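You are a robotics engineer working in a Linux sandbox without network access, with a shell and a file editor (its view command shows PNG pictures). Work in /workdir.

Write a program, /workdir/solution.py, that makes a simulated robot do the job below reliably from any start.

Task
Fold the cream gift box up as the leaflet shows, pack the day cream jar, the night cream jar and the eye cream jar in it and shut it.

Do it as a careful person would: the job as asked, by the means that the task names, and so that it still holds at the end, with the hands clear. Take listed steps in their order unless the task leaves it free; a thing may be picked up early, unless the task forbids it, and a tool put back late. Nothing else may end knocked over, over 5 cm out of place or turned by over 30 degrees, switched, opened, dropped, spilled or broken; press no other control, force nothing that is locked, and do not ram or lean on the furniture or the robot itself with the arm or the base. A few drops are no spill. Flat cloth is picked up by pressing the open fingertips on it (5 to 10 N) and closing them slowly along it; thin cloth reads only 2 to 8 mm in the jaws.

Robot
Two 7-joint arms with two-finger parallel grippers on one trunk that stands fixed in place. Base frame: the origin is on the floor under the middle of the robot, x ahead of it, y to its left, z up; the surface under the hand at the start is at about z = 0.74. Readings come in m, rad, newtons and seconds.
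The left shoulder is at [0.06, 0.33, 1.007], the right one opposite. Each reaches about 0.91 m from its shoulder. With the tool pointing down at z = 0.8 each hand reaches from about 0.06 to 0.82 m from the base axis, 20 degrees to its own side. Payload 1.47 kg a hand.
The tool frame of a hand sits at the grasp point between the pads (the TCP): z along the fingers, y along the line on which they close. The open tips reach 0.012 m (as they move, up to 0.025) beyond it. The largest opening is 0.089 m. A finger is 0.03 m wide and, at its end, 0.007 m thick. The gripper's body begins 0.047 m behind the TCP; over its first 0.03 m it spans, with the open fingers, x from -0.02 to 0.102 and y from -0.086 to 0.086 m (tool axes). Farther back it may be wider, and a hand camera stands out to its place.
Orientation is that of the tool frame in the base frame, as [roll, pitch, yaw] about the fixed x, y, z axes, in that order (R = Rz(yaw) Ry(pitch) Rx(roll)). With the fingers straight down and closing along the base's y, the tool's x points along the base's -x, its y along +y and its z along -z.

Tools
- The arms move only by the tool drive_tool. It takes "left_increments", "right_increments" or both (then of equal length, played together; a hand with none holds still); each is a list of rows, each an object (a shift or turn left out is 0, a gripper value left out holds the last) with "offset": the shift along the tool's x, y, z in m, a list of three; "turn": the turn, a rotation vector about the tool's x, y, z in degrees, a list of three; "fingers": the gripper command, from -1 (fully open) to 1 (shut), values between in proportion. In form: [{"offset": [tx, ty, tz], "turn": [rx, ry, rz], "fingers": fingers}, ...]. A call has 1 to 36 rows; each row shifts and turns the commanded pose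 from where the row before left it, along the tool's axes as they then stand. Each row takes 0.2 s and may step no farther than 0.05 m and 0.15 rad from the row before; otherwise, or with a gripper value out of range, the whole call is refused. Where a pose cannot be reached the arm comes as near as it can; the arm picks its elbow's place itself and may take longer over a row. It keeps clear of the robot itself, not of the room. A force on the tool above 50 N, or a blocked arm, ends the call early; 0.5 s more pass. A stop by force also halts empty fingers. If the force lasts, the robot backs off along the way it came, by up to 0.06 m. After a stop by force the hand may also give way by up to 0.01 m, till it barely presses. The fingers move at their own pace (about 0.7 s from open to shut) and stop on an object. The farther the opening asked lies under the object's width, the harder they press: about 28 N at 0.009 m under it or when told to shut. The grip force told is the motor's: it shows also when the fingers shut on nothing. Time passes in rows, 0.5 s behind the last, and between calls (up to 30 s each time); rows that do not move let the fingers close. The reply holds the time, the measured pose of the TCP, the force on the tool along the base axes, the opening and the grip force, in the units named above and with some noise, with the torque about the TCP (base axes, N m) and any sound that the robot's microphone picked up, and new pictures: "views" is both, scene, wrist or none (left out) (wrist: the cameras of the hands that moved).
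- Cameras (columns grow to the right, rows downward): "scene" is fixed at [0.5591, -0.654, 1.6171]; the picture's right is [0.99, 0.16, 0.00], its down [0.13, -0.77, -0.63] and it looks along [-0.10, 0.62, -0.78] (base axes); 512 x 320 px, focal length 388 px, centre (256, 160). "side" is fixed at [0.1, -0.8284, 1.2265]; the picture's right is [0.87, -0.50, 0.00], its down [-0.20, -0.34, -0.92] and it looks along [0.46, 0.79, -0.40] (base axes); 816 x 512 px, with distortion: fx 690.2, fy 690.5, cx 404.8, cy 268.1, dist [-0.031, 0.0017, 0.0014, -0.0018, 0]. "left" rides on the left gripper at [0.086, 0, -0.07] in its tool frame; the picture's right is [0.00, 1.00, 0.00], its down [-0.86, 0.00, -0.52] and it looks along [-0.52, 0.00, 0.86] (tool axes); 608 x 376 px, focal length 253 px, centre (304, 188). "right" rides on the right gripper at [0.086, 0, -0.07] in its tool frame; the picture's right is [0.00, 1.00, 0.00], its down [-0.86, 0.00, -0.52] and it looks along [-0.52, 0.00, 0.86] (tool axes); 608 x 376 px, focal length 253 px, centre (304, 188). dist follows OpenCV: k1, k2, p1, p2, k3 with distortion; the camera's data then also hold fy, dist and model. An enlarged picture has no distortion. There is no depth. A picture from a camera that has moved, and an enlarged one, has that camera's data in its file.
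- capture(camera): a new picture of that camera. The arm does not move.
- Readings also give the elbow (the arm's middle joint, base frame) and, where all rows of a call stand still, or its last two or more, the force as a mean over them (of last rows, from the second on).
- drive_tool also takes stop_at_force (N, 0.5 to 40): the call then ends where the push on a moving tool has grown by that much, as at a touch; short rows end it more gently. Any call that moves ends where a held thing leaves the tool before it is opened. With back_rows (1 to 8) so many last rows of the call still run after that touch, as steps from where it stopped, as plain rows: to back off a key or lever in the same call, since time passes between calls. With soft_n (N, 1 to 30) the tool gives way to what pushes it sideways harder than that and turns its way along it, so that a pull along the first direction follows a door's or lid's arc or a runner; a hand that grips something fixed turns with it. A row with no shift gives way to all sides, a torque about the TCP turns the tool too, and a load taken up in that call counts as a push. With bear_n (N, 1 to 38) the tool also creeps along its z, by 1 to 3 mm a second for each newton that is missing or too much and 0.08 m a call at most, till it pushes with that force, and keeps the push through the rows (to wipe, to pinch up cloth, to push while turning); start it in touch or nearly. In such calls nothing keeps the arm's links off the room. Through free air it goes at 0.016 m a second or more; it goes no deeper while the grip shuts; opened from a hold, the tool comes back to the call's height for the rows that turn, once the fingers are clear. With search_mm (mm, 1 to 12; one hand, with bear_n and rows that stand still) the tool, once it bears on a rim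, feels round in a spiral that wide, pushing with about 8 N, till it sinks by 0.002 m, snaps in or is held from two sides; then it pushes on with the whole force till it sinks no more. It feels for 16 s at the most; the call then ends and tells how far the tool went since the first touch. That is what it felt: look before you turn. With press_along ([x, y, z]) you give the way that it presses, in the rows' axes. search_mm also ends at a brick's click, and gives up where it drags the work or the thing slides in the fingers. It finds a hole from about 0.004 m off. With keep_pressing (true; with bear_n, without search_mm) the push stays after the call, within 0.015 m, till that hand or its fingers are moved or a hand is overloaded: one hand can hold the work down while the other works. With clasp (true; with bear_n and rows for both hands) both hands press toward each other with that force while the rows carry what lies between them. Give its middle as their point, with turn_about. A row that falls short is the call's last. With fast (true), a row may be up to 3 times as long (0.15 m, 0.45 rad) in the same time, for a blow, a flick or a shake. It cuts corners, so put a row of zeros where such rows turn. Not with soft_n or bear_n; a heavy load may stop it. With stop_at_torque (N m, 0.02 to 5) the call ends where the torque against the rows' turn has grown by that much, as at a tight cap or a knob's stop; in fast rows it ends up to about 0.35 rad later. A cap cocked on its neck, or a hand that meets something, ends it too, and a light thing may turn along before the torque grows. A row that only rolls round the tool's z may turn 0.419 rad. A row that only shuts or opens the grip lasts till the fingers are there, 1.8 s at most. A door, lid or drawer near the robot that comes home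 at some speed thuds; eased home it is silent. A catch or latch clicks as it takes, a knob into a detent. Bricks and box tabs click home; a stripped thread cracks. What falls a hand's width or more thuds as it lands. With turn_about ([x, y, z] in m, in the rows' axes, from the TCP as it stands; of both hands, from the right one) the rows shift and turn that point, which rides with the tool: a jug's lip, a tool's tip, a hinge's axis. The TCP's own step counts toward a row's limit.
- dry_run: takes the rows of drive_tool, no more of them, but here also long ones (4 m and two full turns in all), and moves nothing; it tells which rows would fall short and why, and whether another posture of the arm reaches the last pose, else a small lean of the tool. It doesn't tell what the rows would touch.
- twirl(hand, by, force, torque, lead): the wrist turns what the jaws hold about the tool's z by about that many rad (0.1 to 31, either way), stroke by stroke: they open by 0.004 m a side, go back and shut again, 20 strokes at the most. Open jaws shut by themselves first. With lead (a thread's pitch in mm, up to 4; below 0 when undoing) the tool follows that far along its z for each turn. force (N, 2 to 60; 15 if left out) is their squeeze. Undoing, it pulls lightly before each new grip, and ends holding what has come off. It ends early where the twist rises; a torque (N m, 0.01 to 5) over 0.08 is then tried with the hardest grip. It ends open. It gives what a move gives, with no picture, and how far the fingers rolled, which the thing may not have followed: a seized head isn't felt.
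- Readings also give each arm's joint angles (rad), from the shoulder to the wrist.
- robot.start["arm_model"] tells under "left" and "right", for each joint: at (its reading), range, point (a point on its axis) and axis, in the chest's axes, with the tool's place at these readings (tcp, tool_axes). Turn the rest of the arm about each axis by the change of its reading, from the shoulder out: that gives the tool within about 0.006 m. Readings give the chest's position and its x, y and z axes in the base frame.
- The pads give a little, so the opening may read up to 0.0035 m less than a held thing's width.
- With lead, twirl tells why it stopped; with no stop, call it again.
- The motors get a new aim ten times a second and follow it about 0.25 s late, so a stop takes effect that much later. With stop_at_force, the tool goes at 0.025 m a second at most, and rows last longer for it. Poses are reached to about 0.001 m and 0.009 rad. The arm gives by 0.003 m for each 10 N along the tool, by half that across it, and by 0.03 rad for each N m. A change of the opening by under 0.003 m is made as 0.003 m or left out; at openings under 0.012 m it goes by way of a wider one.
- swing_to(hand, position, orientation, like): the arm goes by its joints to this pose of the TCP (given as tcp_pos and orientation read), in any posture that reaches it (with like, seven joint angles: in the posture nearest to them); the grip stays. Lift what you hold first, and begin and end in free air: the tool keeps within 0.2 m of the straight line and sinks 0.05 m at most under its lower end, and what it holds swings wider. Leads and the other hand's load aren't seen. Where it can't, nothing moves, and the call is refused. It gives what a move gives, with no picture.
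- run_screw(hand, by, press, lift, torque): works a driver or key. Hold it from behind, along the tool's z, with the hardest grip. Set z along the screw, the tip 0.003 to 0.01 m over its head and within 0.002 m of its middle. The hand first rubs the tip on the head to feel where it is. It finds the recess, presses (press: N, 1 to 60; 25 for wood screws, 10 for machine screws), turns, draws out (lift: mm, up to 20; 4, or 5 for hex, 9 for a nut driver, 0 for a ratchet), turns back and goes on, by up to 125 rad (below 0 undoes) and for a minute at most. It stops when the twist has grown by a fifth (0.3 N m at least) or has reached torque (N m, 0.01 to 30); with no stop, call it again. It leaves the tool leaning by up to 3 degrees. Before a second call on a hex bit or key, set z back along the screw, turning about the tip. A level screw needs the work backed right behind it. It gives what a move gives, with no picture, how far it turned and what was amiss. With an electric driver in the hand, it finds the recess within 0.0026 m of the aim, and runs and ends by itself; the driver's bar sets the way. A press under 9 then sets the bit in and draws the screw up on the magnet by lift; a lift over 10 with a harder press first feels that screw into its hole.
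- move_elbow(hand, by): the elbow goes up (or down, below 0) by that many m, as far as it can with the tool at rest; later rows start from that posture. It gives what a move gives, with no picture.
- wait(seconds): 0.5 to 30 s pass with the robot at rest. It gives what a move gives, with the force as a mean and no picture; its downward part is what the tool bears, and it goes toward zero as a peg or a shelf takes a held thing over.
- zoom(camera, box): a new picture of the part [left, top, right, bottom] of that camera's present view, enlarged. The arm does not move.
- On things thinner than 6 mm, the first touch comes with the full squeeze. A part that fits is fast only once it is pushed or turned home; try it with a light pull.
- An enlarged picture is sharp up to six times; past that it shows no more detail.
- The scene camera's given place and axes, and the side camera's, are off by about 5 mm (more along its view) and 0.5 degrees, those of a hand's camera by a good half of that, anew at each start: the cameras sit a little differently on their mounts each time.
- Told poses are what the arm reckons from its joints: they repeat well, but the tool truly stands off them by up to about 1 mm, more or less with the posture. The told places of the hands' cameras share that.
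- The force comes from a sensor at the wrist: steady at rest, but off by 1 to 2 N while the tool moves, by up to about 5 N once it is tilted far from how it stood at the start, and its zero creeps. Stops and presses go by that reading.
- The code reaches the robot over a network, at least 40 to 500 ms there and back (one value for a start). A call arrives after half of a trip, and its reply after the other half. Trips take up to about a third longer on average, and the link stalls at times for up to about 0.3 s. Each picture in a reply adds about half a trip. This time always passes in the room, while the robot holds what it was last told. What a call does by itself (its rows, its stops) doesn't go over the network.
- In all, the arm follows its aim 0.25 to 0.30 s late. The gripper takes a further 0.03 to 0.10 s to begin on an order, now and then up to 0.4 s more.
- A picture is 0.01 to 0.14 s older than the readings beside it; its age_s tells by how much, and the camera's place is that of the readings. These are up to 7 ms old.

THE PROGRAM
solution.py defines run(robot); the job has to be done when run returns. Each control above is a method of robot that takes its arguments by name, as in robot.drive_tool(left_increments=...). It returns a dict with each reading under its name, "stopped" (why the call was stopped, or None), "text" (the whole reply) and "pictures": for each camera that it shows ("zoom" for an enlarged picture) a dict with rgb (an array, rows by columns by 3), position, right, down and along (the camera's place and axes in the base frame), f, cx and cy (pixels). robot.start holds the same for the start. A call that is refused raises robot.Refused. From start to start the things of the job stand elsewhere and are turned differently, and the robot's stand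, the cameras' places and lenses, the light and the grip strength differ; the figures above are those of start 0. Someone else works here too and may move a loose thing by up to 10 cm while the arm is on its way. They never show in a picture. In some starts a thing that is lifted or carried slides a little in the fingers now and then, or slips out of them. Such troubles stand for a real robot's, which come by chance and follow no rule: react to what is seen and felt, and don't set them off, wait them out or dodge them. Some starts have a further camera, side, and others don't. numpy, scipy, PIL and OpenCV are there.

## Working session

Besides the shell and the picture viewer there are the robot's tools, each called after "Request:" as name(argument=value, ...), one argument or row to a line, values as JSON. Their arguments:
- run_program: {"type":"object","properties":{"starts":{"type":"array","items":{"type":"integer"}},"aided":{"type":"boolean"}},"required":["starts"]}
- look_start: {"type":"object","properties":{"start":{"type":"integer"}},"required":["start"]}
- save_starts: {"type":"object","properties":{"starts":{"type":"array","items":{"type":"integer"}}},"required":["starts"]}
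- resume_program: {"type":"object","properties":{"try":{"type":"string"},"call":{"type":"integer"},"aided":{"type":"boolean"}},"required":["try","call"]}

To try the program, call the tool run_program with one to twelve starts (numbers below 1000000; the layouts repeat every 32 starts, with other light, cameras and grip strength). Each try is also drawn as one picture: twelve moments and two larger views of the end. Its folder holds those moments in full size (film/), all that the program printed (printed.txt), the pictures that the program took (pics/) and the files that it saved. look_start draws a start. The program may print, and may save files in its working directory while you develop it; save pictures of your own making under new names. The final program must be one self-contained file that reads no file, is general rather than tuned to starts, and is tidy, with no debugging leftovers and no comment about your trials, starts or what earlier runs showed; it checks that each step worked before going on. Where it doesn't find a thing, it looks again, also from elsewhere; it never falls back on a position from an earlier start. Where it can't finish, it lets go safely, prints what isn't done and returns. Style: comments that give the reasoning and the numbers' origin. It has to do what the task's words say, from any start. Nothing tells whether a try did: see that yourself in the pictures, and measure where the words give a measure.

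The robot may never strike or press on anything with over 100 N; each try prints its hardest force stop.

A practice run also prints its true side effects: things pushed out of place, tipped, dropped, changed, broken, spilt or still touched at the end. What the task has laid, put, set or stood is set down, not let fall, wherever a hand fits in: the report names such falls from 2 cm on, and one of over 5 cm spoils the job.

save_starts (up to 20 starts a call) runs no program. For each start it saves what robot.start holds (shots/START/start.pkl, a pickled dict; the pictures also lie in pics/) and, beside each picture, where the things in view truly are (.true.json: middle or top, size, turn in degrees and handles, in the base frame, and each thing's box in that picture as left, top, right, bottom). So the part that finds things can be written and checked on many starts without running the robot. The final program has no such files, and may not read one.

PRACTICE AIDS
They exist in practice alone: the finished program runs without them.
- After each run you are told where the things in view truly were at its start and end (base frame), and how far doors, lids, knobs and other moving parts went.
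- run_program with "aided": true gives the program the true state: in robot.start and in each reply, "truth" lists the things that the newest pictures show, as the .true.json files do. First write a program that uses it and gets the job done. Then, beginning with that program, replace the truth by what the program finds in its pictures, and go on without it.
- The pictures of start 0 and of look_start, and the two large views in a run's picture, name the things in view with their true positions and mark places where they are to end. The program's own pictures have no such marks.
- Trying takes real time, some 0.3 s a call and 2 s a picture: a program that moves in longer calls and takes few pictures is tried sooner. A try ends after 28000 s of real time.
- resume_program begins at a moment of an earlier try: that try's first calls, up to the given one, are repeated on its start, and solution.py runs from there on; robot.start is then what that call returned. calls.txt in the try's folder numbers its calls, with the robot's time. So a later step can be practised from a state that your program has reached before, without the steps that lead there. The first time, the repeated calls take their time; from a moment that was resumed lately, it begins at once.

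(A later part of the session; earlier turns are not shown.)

```bash
cd /workdir/dev; cat src/c_box.py src/d_vision.py
```

```text
def _mirrored(half):
    return half + [(-u, v) for u, v in reversed(half)]


def _cut_pattern():
    """name -> (parent, a point of the crease, the way outward, outline), measured on the flat blank (mm)."""
    panels = {
        "base": (None, None, None, _mirrored([(91.5, -56.5), (91.5, 56.5)])),
        "front": ("base", (0, -56.5), (0, -1), _mirrored([(92, -99.6), (92, -56.5)])),
        "rim": ("front", (0, -99.6), (0, -1), _mirrored([(92, -106.5), (92, -99.6)])),
        "inner": ("rim", (0, -106.5), (0, -1),
                  _mirrored([(32.5, -146.5), (34, -150.8), (65.5, -150.8), (67, -146.5), (86, -146.5), (89, -106.5)])),
        "back": ("base", (0, 56.5), (0, 1), _mirrored([(91.5, 56.5), (91.5, 99.6)])),
        "lid": ("back", (0, 99.6), (0, 1), _mirrored([(87, 99.6), (87, 202.7)])),
        "flap": ("lid", (0, 202.7), (0, 1), _mirrored([(82.5, 202.7), (70.5, 237)])),
    }
    halves = {
        "side": ("base", (91.5, 0), (1, 0), [(91.5, -53.2), (134.7, -53.2), (134.7, 53.2), (91.5, 53.2)]),
        "front ear": ("side", (0, -53.2), (0, -1), [(95, -53.2), (95, -109.5), (123, -109.5), (133, -89), (133, -53.2)]),
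        "back ear": ("side", (0, 53.2), (0, 1), [(95, 53.2), (133, 53.2), (133, 84), (123, 103.4), (95, 103.4)]),
        "wing": ("lid", (87, 0), (1, 0), [(87, 105), (93, 106), (98.5, 109), (107, 117.5), (115, 129.5), (122, 144),
                                          (122, 182.5), (87, 196)]),
    }
    for end, sign in END.items():
        for name, (parent, crease, way, outline) in halves.items():
            panels[f"{end} {name}"] = (f"{end} side" if parent == "side" else parent, (sign * crease[0], crease[1]),
                                       (sign * way[0], way[1]), [(sign * u, v) for u, v in outline][::sign])
    return panels


END = {"far": 1, "near": -1}
PANELS = _cut_pattern()


def _crease_turn(name, degrees):
    _, crease, way, _ = PANELS[name]
    matrix, pivot = np.eye(4), np.array([*crease, MID])
    matrix[:3, :3] = turn_of(np.array([way[1], -way[0], 0.0]) * math.radians(degrees))
    matrix[:3, 3] = pivot - matrix[:3, :3] @ pivot
    return matrix


@dataclass(frozen=True)
class Box:
    """Where the box lies and how far each crease is folded (degrees); it also serves as a frame.

    The frame counts mm from the middle of the base on the table: v toward the lid, u across and away
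    from the robot. The blank is symmetric in u, so the same moves serve, mirrored, with the lid to
    the left (side +1) or to the right (side -1). The angle "tilt" rears the tray up about the back crease.
    """
    centre: np.ndarray
    lid_angle: float
    side: int = 1
    angles: dict = field(default_factory=dict)

    @property
    def u_angle(self):
        return wrapped(self.lid_angle - 90.0 * self.side)

    @property
    def plane(self):
        return np.column_stack([polar(self.u_angle), polar(self.lid_angle)])

    def angle(self, name):
        return self.angles.get(name, 0.0)

    def bent(self, angles):
        return replace(self, angles={**self.angles, **angles})

    def way(self, u, v, z=0.0):
        return np.array([*(self.plane @ [u, v]), z])

    def point(self, u, v, z=0.0):
        return np.array([*self.centre, TABLE]) + self.way(u, v, z) * MM

    def local(self, point):
        return self.plane.T @ (np.asarray(point)[:2] - self.centre) / MM

    def pose(self, at, heading=0.0, lean=(0.0, 0.0), opening=0.0, pad=None):
        """The pose with the fingertips at `at`, or the lower edge of the pad that lies to the way `pad`."""
        pose = Pose(self.point(*at), self.u_angle + self.side * heading, self.plane @ lean, opening)
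        if pad is not None:
            across = pose.axes[:, 1]
            pose.tip -= across * np.sign(across @ self.way(*pad)) * opening / 2 * MM
        return pose

    def placed(self):
        """For each panel the 3x4 map from the flat blank (mm) to the base frame (m)."""
        frame = np.column_stack([self.way(MM, 0), self.way(0, MM), self.way(0, 0, MM), self.point(0, 0)])
        # Rearing the tray is the same bend of the back crease as raising the back wall.
        angles = {**self.angles, "back": self.angle("back") + self.angle("tilt")}
        maps = {"base": frame @ _crease_turn("back", -self.angle("tilt"))}
        for name, (parent, *_) in PANELS.items():
            if parent:
                maps[name] = maps[parent] @ _crease_turn(name, angles.get(name, 0.0))
        return np.array(list(maps.values()))


class Marks:
    """Points fixed on the panels (mm on the flat blank)."""

    def __init__(self, rows):
        rows = np.array(rows, float)
        self.panel, self.at = rows[:, 0].astype(int), rows[:, 1:3]

    def where(self, maps, depth=MID, shift=0.0):
        flat = np.column_stack([self.at + shift, np.broadcast_to(depth, len(self.at)), np.ones(len(self.at))])
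        return np.einsum("nij,nj->ni", maps[self.panel], flat)


def _marks():
    corners, border, along, cut, area = [], [], [], [], []
    outlines = [np.array(panel[3], np.float32) for panel in PANELS.values()]
    for index, outline in enumerate(outlines):
        corners += [(index, *corner) for corner in outline]
        for a, b in zip(outline, np.roll(outline, -1, 0)):
            length = np.linalg.norm(b - a)
            count = int(length / 6)
            for point in a + np.outer((np.arange(count) + 0.5) / max(count, 1), b - a):
                border.append((index, *point))
                along.append((b - a) / length)
                cut.append(all(cv2.pointPolygonTest(other, tuple(point), True) < -0.1
                               for other in outlines if other is not outline))
        area += [(index, u, v) for u in range(-132, 133, 8) for v in range(-144, 237, 8)
                 if cv2.pointPolygonTest(outline, (u, v), False) > 0]
    return Marks(corners), Marks(border), np.array(along), np.array(cut), Marks(area)


CORNERS, BORDER, BORDER_WAY, BORDER_IS_CUT, AREA = _marks()


class View:
    """One picture of a hand camera, reduced to what doesn't depend on light and colour cast.

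    mount    the error of the camera's told place (mm) and axes (degrees), in its own axes
    warmth   log(red / blue), scaled to 0 on the blue-grey bench and 1 on card; white comes to about 0.75
    light    brightness as a share of the bench's
    """

    def __init__(self, picture, mount):
        self.mount = mount
        self.place = np.array(picture["position"], float)
        self.axes = np.column_stack([picture["right"], picture["down"], picture["along"]])
        self.focal, self.middle = picture["f"], np.array([picture["cx"], picture["cy"]]) - 0.5
        self.rgb = cv2.GaussianBlur(picture["rgb"].astype(np.float32) + 1, (0, 0), 0.6)
        warm, light = np.log(self.rgb[..., 0] / self.rgb[..., 2]), self.rgb.mean(2)
        # The bench is the bluest large thing in view; the black fingers have no colour to go by.
        lit = light > 0.45 * np.percentile(light, 80)
        bench = lit & (abs(warm - np.percentile(warm[lit], 15)) < 0.06)
        self.tint = np.median(self.rgb[bench], axis=0)
        self.warmth = (warm - math.log(self.tint[0] / self.tint[2])) / 0.36
        self.light = light / self.tint.mean()
        black = cv2.morphologyEx(np.uint8(self.light < 0.45), cv2.MORPH_OPEN, np.ones((9, 9), np.uint8))
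        self.hidden = cv2.dilate(black, np.ones((9, 9), np.uint8)) > 0
        self.warmth[self.hidden] = np.nan
        # Thin dark lines: the open flutes of a cut edge.
        self.dark = np.clip(cv2.morphologyEx(np.log(self.light), cv2.MORPH_BLACKHAT, np.ones((7, 7), np.uint8)), 0, 0.5) * 2
        # +1 on card, -1 on the bench, 0 on white and grey things and where nothing is seen.
        self.evidence = np.nan_to_num(np.interp(self.warmth, [0.25, 0.5, 0.75, 0.95], [-1, 0, 0, 1])).astype(np.float32)

    def project(self, points):
        local = ((points - self.place) @ self.axes - self.mount[:3] * MM) @ turn_of(np.radians(self.mount[3:]))
        return local[..., :2] / np.maximum(local[..., 2:], 0.01) * self.focal + self.middle

    @staticmethod
    def read(image, pixels, outside=np.nan):
        pixels = np.float32(pixels).reshape(len(pixels), -1, 2) if len(pixels) else np.zeros((1, 1, 2), np.float32)
        return cv2.remap(image, pixels, None, cv2.INTER_LINEAR, borderValue=(outside,) * 4)

    def silhouette(self, maps, scale=1):
        mask = np.zeros(np.multiply(self.light.shape, scale), np.uint8)
        faces = [self.project(CORNERS.where(maps, depth)) for depth in (0.0, CARD)]
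        for index in range(len(maps)):
            pixels = np.vstack([face[CORNERS.panel == index] for face in faces])
            cv2.fillConvexPoly(mask, cv2.convexHull(np.int32(((pixels + 0.5) * scale - 0.5) * 16)), 1, shift=4)
        return mask

    def outline(self, box, reach):
        """Match the box's outline to the steps from card to bench within `reach` pixels of it.

        Gives the border marks used, their depth in the card, their normals, the steps' places, and
        the share of the outline that the picture bears out.
        """
        maps = box.placed()
        covered = self.silhouette(maps, 3)
        faces = np.array([self.project(BORDER.where(maps, depth)) for depth in (0.0, CARD)])
        tangent = self.project(BORDER.where(maps, CARD, BORDER_WAY)) - faces[1]
        normal = tangent[:, ::-1] * [1, -1] / np.linalg.norm(tangent, axis=1, keepdims=True)
        mark = np.tile(np.arange(len(normal)), 2)
        normal = np.vstack([normal, -normal])
        upper = np.einsum("ni,ni->n", faces[1, mark] - faces[0, mark], normal) > 0
        start = faces[upper.astype(int), mark]
        beyond = start[:, None] + normal[:, None] * np.array([1.2, 2.5, 4.0])[:, None]
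        free = self.read(covered, beyond * 3 + 1, 1).max(1) == 0
        mark, normal, upper, start = mark[free], normal[free], upper[free], start[free]
        if not len(mark):
            return mark, upper, normal, start, np.zeros(0)
        offsets = np.arange(-reach - 2, reach + 2.1, 0.5)
        line = self.read(self.warmth, start[:, None] + normal[:, None] * offsets[:, None])
        inside, outside = line[:, 4:-5], line[:, 5:-4]
        step = (inside >= 0.5) & (outside < 0.5) & (line[:, :-9] > 0.7) & (abs(line[:, 9:]) < 0.3)
        places = np.where(step, offsets[4:-5] + 0.5 * (inside - 0.5) / np.maximum(inside - outside, 1e-6), np.inf)
        found = places[np.arange(len(mark)), abs(places).argmin(1)]
        inner, outer = self.read(self.evidence, start[:, None] + normal[:, None] * np.array([[-3.0], [3.0]]), 0.0).T
        verdicts = np.where(abs(found) < 2, 1.0, np.where((inner < -0.5) | (outer > 0.5), 0.0, np.nan))
        hit = np.isfinite(found)
        return (mark[hit], upper[hit] * CARD, normal[hit], start[hit] + normal[hit] * found[hit, None],
                verdicts[np.isfinite(verdicts)])


def fit(views, box, creases=(), mounts=(), reaches=(12, 8, 5, 3, 3)):
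    """Draw the box's place, the named creases and the given camera mounts onto the outlines in the views."""
    first = box
    # What the pictures leave open stays near its start: 15 degrees for a crease; the mounts' spread is the maker's.
    spread = np.array([100.0] * 3 + [15.0] * len(creases) + ([3.0] * 3 + [0.3] * 3) * len(mounts))

    def apply(values):
        for index, mount in enumerate(mounts):
            mount[:] = values[3 + len(creases):][6 * index:6 * index + 6]
        moved = replace(first, centre=first.centre + values[:2] * MM, lid_angle=wrapped(first.lid_angle + values[2]))
        return moved.bent({name: first.angle(name) + change for name, change in zip(creases, values[3:])})

    def misses(values, matches, softness):
        maps = apply(values).placed()
        faces = [BORDER.where(maps, depth) for depth in (0.0, CARD)]
        gaps = [np.einsum("ni,ni->n", view.project(np.where(depth[:, None] > 0, faces[1][mark], faces[0][mark])) - found, normal)
                for view, (mark, depth, normal, found, _) in zip(views, matches)]
        gaps = np.concatenate(gaps) / softness
        return np.concatenate([np.sign(gaps) * np.sqrt(np.log1p(gaps ** 2)) * softness, values / spread])

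    values = np.concatenate([np.zeros(3 + len(creases)), *mounts])
    for reach in reaches:
        matches = [view.outline(box, reach) for view in views]
        values = least_squares(misses, values, args=(matches, reach / 3), x_scale=spread, max_nfev=8).x
        box = apply(values)
    return box


def agreement(views, box):
    """The share of the box's outline that the views bear out; NaN if they show too little of it."""
    verdicts = np.concatenate([view.outline(box, 3)[4] for view in views])
    return verdicts.mean() if len(verdicts) >= 40 else math.nan


CELL = 5.0
GRID = np.stack(np.meshgrid(np.arange(0.05, 1.1, CELL * MM), np.arange(-0.7, 0.7, CELL * MM), indexing="ij"), -1)


def level(xy, height):
    return np.concatenate([xy, np.full((*xy.shape[:-1], 1), TABLE + height * MM)], -1)


def search(views, box, turns):
    """Find the box anywhere on the bench: slide it, layer by layer, over what the views show at each height."""
    marks = AREA.where(replace(box, centre=np.zeros(2), lid_angle=0.0).placed())
    layers = np.round((marks[:, 2] - TABLE) / 0.015).astype(int)
    evidence = {}
    for layer in set(layers):
        seen = np.array([view.read(view.evidence, view.project(level(GRID, CARD + 15 * layer)), 0.0) for view in views])
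        # One view of bare bench proves that nothing is there.
        evidence[layer] = np.where(seen.min(0) < -0.5, -1.0, seen.max(0)).astype(np.float32)
    best = (-np.inf, box)
    for angle in box.lid_angle + np.asarray(turns):
        cells = np.int32(np.round(marks[:, :2] @ [polar(angle), polar(angle + 90)] / (CELL * MM))) + 55
        score = 0.0
        for layer, shown in evidence.items():
            kernel = np.zeros((111, 111), np.float32)
            np.add.at(kernel, tuple(cells[layers == layer].T), 1.0)
            score = score + cv2.filter2D(shown, -1, kernel, borderType=cv2.BORDER_CONSTANT)
        if score.max() > best[0]:
            best = score.max(), replace(box, centre=GRID.reshape(-1, 2)[score.argmax()], lid_angle=wrapped(angle))
    return best[1]


def scan(views, box, creases, step):
    """The angles at which a panel, or a chain of panels, best fills the card in the views.

    The cut edge of a lone panel should also lie on a dark line: it may stand before other card.
    """
    own = list(PANELS).index("base" if creases[0] == "tilt" else creases[0])
    loose = creases[0].endswith(("side", "ear", "wing", "flap"))
    edge = (BORDER.panel == own) & BORDER_IS_CUT & loose
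    # An area mark stands for 64 square mm, some 45 pixels from the usual distance.
    size = 45.0 * np.sum(AREA.panel == own)

    def score(trial):
        maps, total = trial.placed(), 0.0
        for view in views:
            total += view.evidence[view.silhouette(maps) > 0].sum() / size
            if loose:
                total += view.read(view.dark, view.project(BORDER.where(maps)[edge]), 0.0).mean()
        return total

    # Only a loose panel can stand much beyond square; the walls and the lid meet other card there.
    angles = np.arange(0.0, 121 if loose else 97, step)
    return max((box.bent(dict(zip(creases, trial))) for trial in itertools.product(angles, repeat=len(creases))), key=score)


def measure(views, box, doubtful):
    """Scan the doubtful creases and fit the rest, coarsely and then finely."""
    for step in (6, 2):
        for crease in doubtful:
            box = scan(views, box, [crease], step)
        # Big panels that rest on nothing sink back slowly, so their angles are fitted along with the place.
        big = ("far side", "near side", "front", "tilt", "back", "lid")
        box = fit(views, box, [crease for crease in big if 12 < box.angle(crease) < 87])
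    return box


def recognise(views, box, doubtful=(), chain=()):
    """The box as the views show it. If it isn't as expected, it has been moved, or the `chain` of panels has sprung open."""
    def merit(trial):
        return np.nan_to_num(agreement(views, trial))

    def measured_from(start):
        found = measure(views, start, doubtful)
        if chain and merit(found) < 0.93:
            found = max(found, measure(views, scan(views, start, chain, 12), chain), key=merit)
        return found

    best = measured_from(box)
    if merit(best) < 0.85:
        best = max(best, measured_from(search(views, box, range(0, 360, 4))), key=merit)
    return best


def lid_angle_by_print(views, box):
    """The lid's angle at which two views agree on the print on it, and how well they do (up to 1)."""
    u, v = np.meshgrid(np.arange(-70.0, 70), np.arange(120.0, 195))
    flat = np.stack([u, v, 0 * u, 0 * u + 1], -1)
    matches = []
    for angle in np.arange(60, 100, 0.5):
        points = flat @ box.bent({"lid": angle}).placed()[list(PANELS).index("lid")].T
        a, b = (view.read(view.light, view.project(points), 1.0) for view in views)
        a, b = (cv2.GaussianBlur(c, (0, 0), 1.5) - cv2.GaussianBlur(c, (0, 0), 5) for c in (a, b))
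        # The cameras stand apart along v, so height shows along v alone; across, allow 2 mm for their mounts.
        matches.append((cv2.matchTemplate(a, b[:, 2:-2], cv2.TM_CCORR_NORMED).max(), angle))
    return max(matches)[::-1]


JAR_RADIUS, JAR_HEIGHT = 21.0, 24.0
# The way from white to each lid's colour (gold, dark blue, pink) in log(red / green) and log(green / blue), and how
# far along it that colour begins: blue has to be bluer than the bench, which lies 0.2 that way.
JARS = {"day": ((0.25, 0.97), 0.15), "night": ((-0.64, -0.77), 0.28), "eye": ((0.93, -0.37), 0.1)}


def find_jar(views, name, near=(0.55, 0.0), span=(400, 600)):
    """The middle of the named jar within `span` mm of `near`, or None.

    Its top is a white label, 30 mm across, in a metallic ring. Where the ring glares white as well,
    the jar shows as a bright disc with the lid's colour round it.
    """
    ranges = (middle + np.arange(-half - 30, half + 30, 1.5) * MM for middle, half in zip(near, span))
    grid = np.stack(np.meshgrid(*ranges, indexing="ij"), -1)
    x, y = np.mgrid[-19:20, -19:20] * 1.5
    radius, sector = np.hypot(x, y), np.int32((np.arctan2(y, x) / math.pi + 1) * 3) % 6

    def mean(image, inner, outer, part=True):
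        mask = (radius > inner) & (radius < outer) & part
        return cv2.filter2D(image, -1, np.float32(mask / mask.sum()), borderType=cv2.BORDER_CONSTANT)

    finds, (way, least) = [], JARS[name]
    for view in views:
        logs = np.log(view.rgb / view.tint)
        hue = logs[..., :2] - logs[..., 1:] - 0.14
        strength, along = np.linalg.norm(hue, axis=2), hue @ way
        images = (np.clip((along - least) / 0.15, 0, 1) * (along > 0.88 * strength),
                  np.clip((0.2 - strength) / 0.1, 0, 1) * (view.light > 0.9),
                  view.light > 1.3)
        pixels = view.project(level(grid, JAR_HEIGHT))
        colour, white, bright = (view.read(np.float32(image), pixels, 0.0) for image in images)
        parts = np.array([mean(colour, 16, 20, sector == k) for k in range(6)])
        ringed = np.minimum(parts.mean(0), parts.min(0) + 0.5) * mean(white, 9, 14)
        glaring = (mean(bright, 15, 20) - 2 * mean(bright, 22, 28)) * np.minimum(mean(colour, 15, 28) / 0.1, 1) * mean(bright, 0, 14)
        score = np.maximum(ringed, 0.8 * glaring)
        if score.max() > 0.45:
            peak = grid.reshape(-1, 2)[score.argmax()]
            weight = np.maximum(score - 0.8 * score.max(), 0) * (np.linalg.norm(grid - peak, axis=2) < 0.01)
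            # The clearest and nearest view measures best.
            finds.append((score.max() / np.linalg.norm(view.place - level(peak, 0)), np.average(grid.reshape(-1, 2), 0, weight.ravel())))
    return max(finds, key=lambda find: find[0])[1] if finds else None


def stamp(mask, polygon):
    """Fill a polygon (base frame, m) in a mask laid out like GRID."""
    cells = (np.asarray(polygon)[:, :2] - GRID[0, 0]) / (CELL * MM)
    cv2.fillConvexPoly(mask, cv2.convexHull(np.int32(cells[:, ::-1] * 16)), 1, shift=4)


def footprint(box):
    mask, corners = np.zeros(GRID.shape[:2], np.uint8), CORNERS.where(box.placed())
    for index in range(len(PANELS)):
        stamp(mask, corners[CORNERS.panel == index])
    return mask


def distances(mask):
    """For each cell the distance to the nearest marked one (mm)."""
    return cv2.distanceTransform(np.uint8(mask == 0), cv2.DIST_L2, cv2.DIST_MASK_PRECISE) * CELL


def lookup(image, points):
    cells = np.int32(np.round((np.asarray(points)[..., :2] - GRID[0, 0]) / (CELL * MM)))
    return image[tuple(np.moveaxis(np.clip(cells, 0, np.subtract(image.shape, 1)), -1, 0))]


class Bench:
    """edge: the x of the bench's front edge; room: each cell's distance (mm) from whatever else stands there or wasn't seen."""

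    def __init__(self, views, box, jars):
        warmth = np.array([view.read(view.warmth, view.project(level(GRID, 0.0))) for view in views])
        bare = cv2.morphologyEx(np.uint8(np.any(abs(warmth) < 0.22, 0)), cv2.MORPH_OPEN, np.ones((3, 3), np.uint8))
        # The edge runs along y. Counted toward the robot, it is the last row in which more bench shows
        # than floor, whose warmth lies between 0.3 and 0.6.
        middle = warmth[:, :, abs(GRID[0, :, 1]) < 0.45]
        lead = (abs(middle) < 0.17).sum((0, 2)) - ((middle > 0.2) & (middle < 0.65)).sum((0, 2))
        row = lead.argmax()
        while row > 0 and lead[row - 1] > 20:
            row -= 1
        self.edge = GRID[row, 0, 0]
        free = (bare > 0) | (GRID[..., 0] < self.edge + 0.015) | (distances(footprint(box)) < 15)
        for jar in jars:
            free |= np.linalg.norm(GRID - jar, axis=2) < 0.05
        self.room = distances(cv2.morphologyEx(np.uint8(~free), cv2.MORPH_OPEN, np.ones((5, 5), np.uint8)))
```

```bash
cd /workdir/dev; cat src/e_plan.py; sed -n 1,330p src/f_job.py
```

```text
REACH = 0.70
PIVOT = (0.0, 44.0)
WORK_ZONE = _mirrored([(30, -220), (150, -105), (165, 0), (150, 180), (30, 288)])
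GRIP_HEIGHT = 8.0
# Outermost points of the open hand: along the tool's x, outward from the pad, and above the fingertips (mm).
HAND_MARKS = [(-15, 0, 0), (15, 0, 0), (-15, 6.3, 0), (0, 6.3, 0), (15, 6.3, 0), (-7.5, 13.5, 8.5), (7.5, 13.5, 8.5),
              (0, 22, 38), (0, 33, 52), (-14, 42, 68), (14, 42, 68), (-25, 15, 68), (-25, -20, 68), (36, 15, 68),
              (70, -15, 75), (102, -15, 75), (-53, -15, 95)]


def hand_points(pose):
    marks = np.array([(x, sign * (pose.opening / 2 + y), -up) for x, y, up in HAND_MARKS for sign in (1, -1)])
    return pose.tip + marks @ pose.axes.T * MM


def workplace(bench, side):
    """Where to fold: the long axis along y, each end before one hand, 0.16 m or more in from the bench's edge.

    The far hand needs 0.26 m beyond the middle; as far as that allows, the box goes out to x = 0.52, well within reach.
    """
    for x in np.arange(0.52, bench.edge + 0.16, -0.005):
        place = Box(np.array([x, -0.04 * side]), 90.0 * side, side)
        if lookup(bench.room, [place.point(165, v) for v in range(-200, 301, 50)]).min() > 95:
            return place
    return Box(np.array([bench.edge + 0.16, -0.04 * side]), 90.0 * side, side)


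def slide_way(box, goal):
    """The blank's way to the goal: back from the leaflet first, then across, and the turn last, where there is room."""
    start, end = box.point(*PIVOT)[:2], goal.point(*PIVOT)[:2]
    turn = wrapped(goal.lid_angle - box.lid_angle)
    keys = np.array([[*start, 0], [min(start[0], end[0]), start[1], 0], [*end, 0], [*end, turn]])
    way = [box]
    for a, b in zip(keys, keys[1:]):
        count = math.ceil(max(np.linalg.norm(b[:2] - a[:2]) / 0.01, abs(b[2] - a[2]) / 3))
        for x, y, turned in np.linspace(a, b, count + 1)[1:]:
            angle = box.lid_angle + turned
            way.append(replace(box, centre=np.array([x, y]) - PIVOT[1] * MM * polar(angle), lid_angle=wrapped(angle)))
    return way


def choose_clasp(hands, bench, way):
    """Two pads on opposite edges hold the blank's place and turn: on its ends, or on its sides for a long turn.

    Gives hand -> a function of the box, the pad's gap from the edge and its height (mm) to the hand's pose.
    """
    def pad(edge, outward, heading):
        at, outward = np.array(edge, float), np.array(outward, float)
        # Leaning by 5 degrees keeps the other finger 5 mm up, clear of the card.
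        return lambda box, gap, z: box.pose((*(at + gap * outward), z), heading, 5 * outward, 60, outward)

    def possible(hand, pose):
        points = hand_points(pose)
        # The leaflet leans back, so what is higher has more room. Half a fingertip on the bench is enough.
        room = lookup(bench.room, points) + np.minimum(0.3 * (points[:, 2] - TABLE) / MM, 15)
        return room.min() > 15 and pose.tip[0] > bench.edge + 0.015 and hand.reach(pose) < REACH and abs(pose.heading) < 91

    def length(clasp):
        """How many stations of the way this hold can go."""
        return next((index for index, box in enumerate(way)
                     if not all(possible(hand, grip(box, 8, 0)) for hand, grip in clasp.items())), len(way))

    box = way[0]
    across = -90.0 * box.side * np.sign(box.u_angle)
    pairs = [[pad((0, 237), (0, 1), 0), pad((0, -146.5), (0, -1), 0)]]
    if max(box.angle("far side"), box.angle("near side")) < 5:
        pairs.append([pad((134.7, 25), (1, 0), across), pad((-134.7, 25), (-1, 0), across)])
    best = max((dict(zip(hands, sorted(pads, key=lambda grip: -grip(box, 0, 0).tip[1]))) for pads in pairs), key=length)
    if length(best) < min(4, len(way)):
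        raise Failure("there is no room to take hold of the blank")
    return best, way[:length(best)]


def keep_out(place, way=(), clasp=None):
    """For each cell the distance (mm) from where the card and the low parts of the hands will go."""
    mask = np.zeros(GRID.shape[:2], np.uint8)
    stamp(mask, [place.point(*corner) for corner in WORK_ZONE])
    for box in way:
        mask |= footprint(box)
        for grip in clasp.values():
            points = hand_points(grip(box, 10, 0))
            stamp(mask, points[points[:, 2] < TABLE + 0.05])
    return distances(mask)


def parking_spot(hand, bench, clearance, jar, others):
    """The nearest place for a jar that is out of the way, in easy reach and leaves room for the fingers."""
    reach = np.linalg.norm(GRID - hand.shoulder, axis=2)
    good = ((clearance > JAR_RADIUS + 25) & (bench.room > 70) & (GRID[..., 0] > bench.edge + 0.07)
            & (reach > 0.28) & (reach < 0.62) & (GRID[..., 1] * hand.side > 0))
    for other in others:
        good &= np.linalg.norm(GRID - other, axis=2) > 0.09
    if not good.any():
        raise Failure("there is no free place for a jar")
    return GRID[good][np.linalg.norm(GRID[good] - jar, axis=1).argmin()]


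def jar_grip(hand, bench, box, jar, others):
    """The grip with most room round it. Far out the hand pitches toward its shoulder, about the line of its jaws."""
    maps = box.placed()
    rims = [level(other + JAR_RADIUS * MM * np.array([polar(a) for a in range(0, 360, 15)]), JAR_HEIGHT) for other in others]
    things = np.vstack([BORDER.where(maps), AREA.where(maps), *rims])
    grips = []
    for heading in range(-75, 76, 15):
        for pitch in (0, 10, 20, 30):
            for opening in (66.0, 54.0):
                pose = Pose(level(jar, GRIP_HEIGHT + 0.1 * pitch), heading, -pitch * polar(heading), opening)
                points = hand_points(pose)
                # The hand comes down from above, so whatever stands as high as one of its parts, or higher, is in the way.
                gaps = np.linalg.norm(points[:, None, :2] - things[:, :2], axis=2) / MM
                room = min(gaps[things[:, 2] > points[:, 2:] - 0.004].min(initial=99), lookup(bench.room, points).min() + 5)
                if room > 2 and hand.reach(pose) < REACH:
                    grips.append((min(room, 15) + 0.7 * opening - 0.03 * abs(heading) - pitch, pose))
    if not grips:
        raise Failure("a jar stands where the fingers can't get at it")
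    return max(grips, key=lambda grip: grip[0])[1]


TRANSIT = 170.0
BACKWARD = 120.0
SURVEY = [((0.57, 0.20, 1.00), 0, (0, 0)), ((0.60, 0.20, 1.03), 0, (-35, 0)), ((0.56, 0.17, 1.00), -80, (-6, 35))]
SURVEY_WIDER = [((0.50, 0.40, 1.00), 0, (0, 0)), ((0.62, 0.36, 1.03), 0, (-25, 0))]
TRAY = {"front": 89.5, "rim": 82, "inner": 97, "far side": 89, "near side": 89, "far front ear": 90, "near front ear": 90}
SLOTS = {"day": -52.0, "night": 0.0, "eye": 52.0}
SLOT_V = 2.5


def shut_tip(point, normal, lean):
    """Where (v, z) shut fingers, leaning toward the lid by `lean`, just touch a face at `point` from the side of `normal`."""
    corners = np.array([sign * out * polar(-lean) + up * polar(90 - lean) for sign in (1, -1) for out, up in ((6.3, 0), (13.5, 8.5))])
    return point - (corners @ normal).min() * normal


class Job:
    def __init__(self, robot):
        self.arms = Arms(robot)
        self.box = self.bench = self.place = None
        self.jars, self.seen = {}, set()
        self.slack = 0.0

    @property
    def lid_hand(self):
        return self.arms.left if self.box.side > 0 else self.arms.right

    @property
    def front_hand(self):
        return self.arms.right if self.box.side > 0 else self.arms.left

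    def other(self, hand):
        return self.arms.left if hand is self.arms.right else self.arms.right

    # ---- getting about

    @staticmethod
    def raised(hand, pose):
        """The pose lifted above all card; less high where the arm is nearly at full stretch."""
        return pose.at_height(max(pose.height, np.interp(hand.reach(pose), [0.67, REACH], [TRANSIT, 110])))

    def in_lane(self, hand, pose):
        """The pose drawn back to the hand's own side; the hands change places only by these lanes."""
        middle = self.place.centre[1] if self.place else 0.0
        outward = max(hand.side * (middle - pose.tip[1]) / MM + 130, 0.0)
        return self.raised(hand, pose.shifted([0, hand.side * outward, 0]))

    def travel(self, goals):
        """Up, out to the lanes, along them, and across to above each goal."""
        self.arms.move({hand: [self.raised(hand, hand.aim), self.in_lane(hand, hand.aim)] for hand in goals})
        self.arms.move({hand: [self.in_lane(hand, pose)] for hand, pose in goals.items()})
        self.arms.move({hand: [self.raised(hand, pose)] for hand, pose in goals.items()})

    def alone(self, hand, pose):
        """Bring one hand over a pose, and the other aside, to where it has the tray in view."""
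        other = self.other(hand)
        aside = Pose(level(self.place.centre + [0.02, 0.29 * other.side], 220), 0.0, np.zeros(2), WIDEST)
        self.travel({hand: pose, other: aside})

    def withdraw(self):
        """Let go of whatever is held, and back both hands out the way they point."""
        arms = self.arms
        arms.trust_readings(*arms.hands)
        for hand in arms.hands:
            try:
                if arms.opening(hand) > hand.aim.opening + 4:
                    arms.go(hand, replace(hand.aim, opening=min(arms.opening(hand) + 14, WIDEST)))
                if hand.aim.height < TRANSIT:
                    arms.go(hand, hand.aim.shifted(-45 * hand.aim.axes[:, 2]), step=10)
            except Failure as why:
                print(f"The {hand.name} hand can't back out: {why}")

    # ---- looking

    def views(self, *hands):
        return [View(self.arms.picture(hand), hand.mount) for hand in hands or self.arms.hands]

    def look_round(self, poses):
        """Both cameras' views from each pose; the right hand mirrors the left."""
        views = []
        for tip, heading, lean in poses:
            goals = {hand: Pose(np.multiply(tip, [1, hand.side, 1]), heading * hand.side, np.multiply(lean, [1.0, hand.side]), WIDEST)
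                     for hand in self.arms.hands}
            if views:
                self.arms.move({hand: [pose] for hand, pose in goals.items()})
            else:
                self.travel(goals)
            views += self.views()
        return views

    def survey(self):
        """Find the blank, the jars and the free bench. The blank, seen from several sides, also shows how the cameras sit."""
        arms = self.arms
        views = [View(arms.reply["pictures"][hand.name], hand.mount) for hand in arms.hands if hand.name in arms.reply["pictures"]]
        for hand in arms.hands:
            arms.swing(hand, Pose(np.array([0.56, 0.2 * hand.side, 1.0]), 0.0, np.zeros(2), WIDEST))
        for poses in (SURVEY, SURVEY, SURVEY + SURVEY_WIDER):
            views += self.look_round(poses)
            box = fit(views, search(views, Box(np.zeros(2), 0.0), range(0, 360, 4)))
            box = fit(views, box, mounts=[hand.mount for hand in arms.hands], reaches=(6, 4, 3, 3))
            # Views that disagree mean that the blank was moved in between.
            if agreement(views, box) > 0.9 and not any(agreement([view], box) < 0.8 for view in views):
                break
            views = []
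            for hand in arms.hands:
                hand.mount[:] = 0
        else:
            raise Failure("the flat blank isn't to be seen")
        self.box = replace(box, side=1 if box.lid_angle > 0 else -1)
        self.spot_jars(views)
        for name in JARS:
            if name not in self.jars:
                self.seek_jar(name)
        self.bench = Bench(views, self.box, self.jars.values())
        self.place = workplace(self.bench, self.box.side)

    def spot_jars(self, views):
        found = {name: jar for name in JARS if (jar := find_jar(views, name)) is not None}
        self.jars.update(found)
        self.seen = set(found)

    def seek_jar(self, name):
        for poses in (SURVEY[:1] + SURVEY_WIDER, SURVEY[1:]):
            found = find_jar(self.look_round(poses), name)
            if found is not None:
                self.jars[name] = found
                return
        raise Failure(f"the {name} cream jar isn't to be seen standing on the bench")

    def relocate(self, box):
        """The box is there now, and the jars in it have gone along."""
        self.jars.update({name: box.point(*self.box.local(jar))[:2] for name, jar in self.jars.items() if self.in_tray(jar)})
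        self.box = box

    def look(self, doubtful=(), chain=()):
        """Measure the box anew from over both its ends, and with it the creases that may have changed."""
        for u, height in ((30, 215), (-10, 260)):
            self.travel({hand: self.place.pose((u, 170 if hand is self.lid_hand else -130, height), opening=WIDEST)
                         for hand in self.arms.hands})
            views = self.views()
            box = recognise(views, self.box, doubtful, chain)
            if agreement(views, box) > 0.75:
                self.relocate(box)
                self.spot_jars(views)
                return views
        raise Failure("the box isn't to be seen in the shape it should have")

    def check_unmoved(self, *hands):
        views = self.views(*hands)
        seen = fit(views, self.box)
        if agreement(views, seen) < 0.6 or np.linalg.norm(seen.centre - self.box.centre) > 0.006:
            raise Failure("the box has been moved")

    def hover(self, goals, height=110.0):
        """Bring the hands over their poses and make sure, before they go down, that nobody has moved the box."""
        self.travel(goals)
        self.arms.move({hand: [pose.at_height(height)] for hand, pose in goals.items()})
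        self.arms.settle(*goals)
        self.check_unmoved(*goals)

    # ---- touching

    def hold(self, hand, pose, newtons, against=(0.0, 0.0)):
        """Press shut fingers on the card and leave them pressing."""
        arms = self.arms
        corner = abs(pose.axes[2, :2]) @ [15.0, 6.3]
        arms.go(hand, *[pose.shifted([0, 0, corner + above]) for above in (10, 4, -1)])
        # As the arm gives, its tip creeps away from the shoulder by about 0.3 mm a newton: aim back by as much.
        home = hand.shoulder - pose.tip[:2]
        pull = np.array([*(home / np.linalg.norm(home) * 0.3 * newtons + against), 0.0])
        hand.unload = [0, 0, newtons / 2.7] - pull
        arms.go(hand, *[hand.aim.shifted(pull * share) for share in (0, 0, 0.2, 0.4, 0.6, 0.8, 1, 1, 1, 1)],
                bear_n=newtons, press_along=(pose.axes.T @ [0, 0, -1]).tolist(), keep_pressing=True)

    def release(self, hand):
        unloaded = hand.aim.shifted(hand.unload)
        self.arms.go(hand, unloaded, unloaded.shifted([0, 0, 8]), step=4)
        self.arms.trust_readings(hand)
        self.arms.go(hand, hand.aim.at_height(110))

    def touch_table(self, hand, pose):
        """Set a pad down beside the card; gives the height (mm) at which this arm reads the table."""
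        arms = self.arms
        arms.go(hand, *[pose.shifted([0, 0, above]) for above in (14, 7, 3)])
        arms.trust_readings(hand)
        arms.go(hand, pose.shifted([0, 0, -1]), step=2)
        height = (arms.measured(hand).tip[2] - pose.tip[2]) / MM
        if height > 2:
            raise Failure("a finger came down on something")
        return height

    def lift(self, worker, holder, rest, pad, length, preload, top=50):
        """Raise a flat panel by its edge: pushed against it, the pad has friction enough to take it up.

        pad(r, z) is the worker's pose with its pad r mm outward of the crease. The arm gives by `preload` mm,
        which makes about 13 N. Gives how much farther out than seen the edge was felt.
        """
        arms = self.arms
        self.hover({holder: rest, worker: pad(length + 7, 0)})
        outward = (pad(1, 0).tip - pad(0, 0).tip) / MM
        self.hold(holder, rest, 25, 4 * outward[:2])
        floor = self.touch_table(worker, pad(length + 7, 0)) - 0.4
        arms.go(worker, pad(length, floor), pad(length - 6, floor), step=4)
        off = (arms.measured(worker).tip - pad(length, 0).tip) @ outward / MM + 1.0
        if off < -3:
            off = 0.0  # the panel is up already, and the pad met no edge
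        radius = length - preload
        arms.go(worker, pad(off + radius, floor), step=3)
        arms.go(worker, *[pad(*(radius * polar(a) + [off, floor])) for a in range(5, top + 1, 5)])
        return off

    # ---- the jars

    def others(self, name):
        return [jar for other, jar in self.jars.items() if other != name]

    def jar_hand(self, name):
        return self.arms.left if self.jars[name][1] > self.place.centre[1] else self.arms.right

    def in_tray(self, jar):
        return self.box.angle("front") > 84 and bool(np.all(abs(self.box.local(jar)) < [92, 57]))

    def unpacked(self):
        """The jars that the last look didn't show in their slots."""
        return [name for name, slot in SLOTS.items()
                if name not in self.seen or np.any(abs(self.box.local(self.jars[name]) - [slot, SLOT_V]) > [8, 12])]

    def approach(self, name):
        """Come down over a jar, looking twice on the way, since it may be moved meanwhile. Gives the hand and the grip."""
        sought = False
        for _ in range(5):
            hand, seen = self.jar_hand(name), False
            grip = jar_grip(hand, self.bench, self.box, self.jars[name], self.others(name))
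            self.alone(hand, grip)
            for height in (110, 50):
                self.arms.go(hand, grip.at_height(height))
                found = find_jar(self.views(hand), name, self.jars[name], (150, 150))
                if found is not None:
                    self.jars[name], seen = found, True
                    if np.linalg.norm(found - grip.tip[:2]) > 0.01:
                        break
                    grip = replace(grip, tip=np.array([*found, grip.tip[2]]))
            else:
                if seen or sought:
                    return hand, grip
                self.seek_jar(name)
                sought = True
        raise Failure(f"the {name} cream jar doesn't stay where it is seen")

    def pick(self, name):
        arms = self.arms
        hand, grip = self.approach(name)
        arms.go(hand, grip.at_height(32))
        # The fingers grow longer as they shut; stop short by that much, and the hand can stand still meanwhile.
        short = grip.shifted((tip_length(grip.opening) - tip_length(30.0)) * grip.axes[:, 2])
        if arms.go(hand, short, step=8, stop_at_force=8):
            raise Failure("a finger came down on something")
        # 12 mm under the jar's width: the full squeeze.
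        arms.go(hand, replace(grip, opening=30.0))
        if not 35 < arms.opening(hand) < 46:
            raise Failure(f"the {name} cream jar isn't in the fingers")
        return hand

    def set_down(self, hand, put):
        """Lower the held jar by touch, since it may have slid in the fingers."""
        for aside in (0, 7, -7, 14):
            # By more than the 16 mm that the pads overlap it can't have slid: then it has met another jar.
            self.arms.go(hand, replace(put, tip=np.array([*put.tip[:2], hand.aim.tip[2]])).shifted(self.box.way(aside, 0)))
            self.arms.go(hand, put.shifted(self.box.way(aside, 0, -4)), step=5, carrying=True, stop_at_force=3)
            if hand.aim.tip[2] < put.tip[2] + 0.018:
                return
            self.arms.go(hand, hand.aim.shifted([0, 0, 8]), carrying=True)
        raise Failure("there is no room to set the jar down")

    def carry(self, name, hand, way, put, hop=()):
        """Carry the held jar low along `way`, so that a slip does no harm, and set it down at `put`.

        `hop` leads over a wall of the box. If the box has gone or the place is taken, the jar is brought back.
        """
        arms, start = self.arms, hand.aim
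        way = [start, *way]
        line = np.vstack([np.linspace(a.tip[:2], b.tip[:2], 30) for a, b in zip(way, way[1:])])
        crowded = any(np.linalg.norm(line - other, axis=1).min() < 0.055 for other in self.others(name) if not self.in_tray(other))
        # 18 mm up the fingertips pass over the other jars, 32 mm up the jar itself does.
        way = [pose.at_height(GRIP_HEIGHT + (32 if crowded else 18)) for pose in way]
        try:
            arms.go(hand, *way, step=25, carrying=True)
            if hop:
                self.check_unmoved(self.other(hand))
                way += hop
                arms.go(hand, *hop, step=25, carrying=True)
            self.set_down(hand, put)
            if arms.opening(hand) < 35:
                raise Failure(f"the {name} cream jar slipped out")
        except Failure:
            if arms.opening(hand) > 35:
                arms.go(hand, *reversed(way), step=25, carrying=True)
                self.set_down(hand, start)
            raise
        finally:
            self.jars[name] = hand.aim.tip[:2]
        arms.go(hand, replace(hand.aim, opening=52.0))
        arms.go(hand, hand.aim.shifted([0, 0, 25]), step=12)

    def park(self, name, hand, clearance):
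        spot = parking_spot(hand, self.bench, clearance, self.jars[name], self.others(name))
        put = replace(hand.aim, tip=np.array([*spot, hand.aim.tip[2]]))
        self.carry(name, hand, [put], put)

    def clear(self, clearance):
        """Set aside the jars that stand in the way; tells whether there were any."""
        cramped = [name for name, jar in self.jars.items() if lookup(clearance, jar) < JAR_RADIUS + 10 and not self.in_tray(jar)]
        for name in sorted(cramped, key=lambda name: -abs(self.jars[name][1])):
            self.park(name, self.pick(name), clearance)
        return bool(cramped)

    def pack(self):
        name = self.unpacked()[0]
        hand = self.pick(name)
        if hand.aim.lean.any():
            # Taken with a pitched hand it would go in askew: bring it nearer first.
            return self.park(name, hand, keep_out(self.box))
        self.check_unmoved(self.other(hand))
        # The walls are 46 mm high; the jar rises only beside them, and clears them by 6 mm.
        (u, v), slot, over = self.box.local(self.jars[name]), SLOTS[name], GRIP_HEIGHT + 52
        if self.in_tray(self.jars[name]):
            way, rise = [(u, v)], (u, v)
        elif hand is self.front_hand:
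            way, rise = [(u, min(v, -105)), (slot, -105)], (slot, -95)
```

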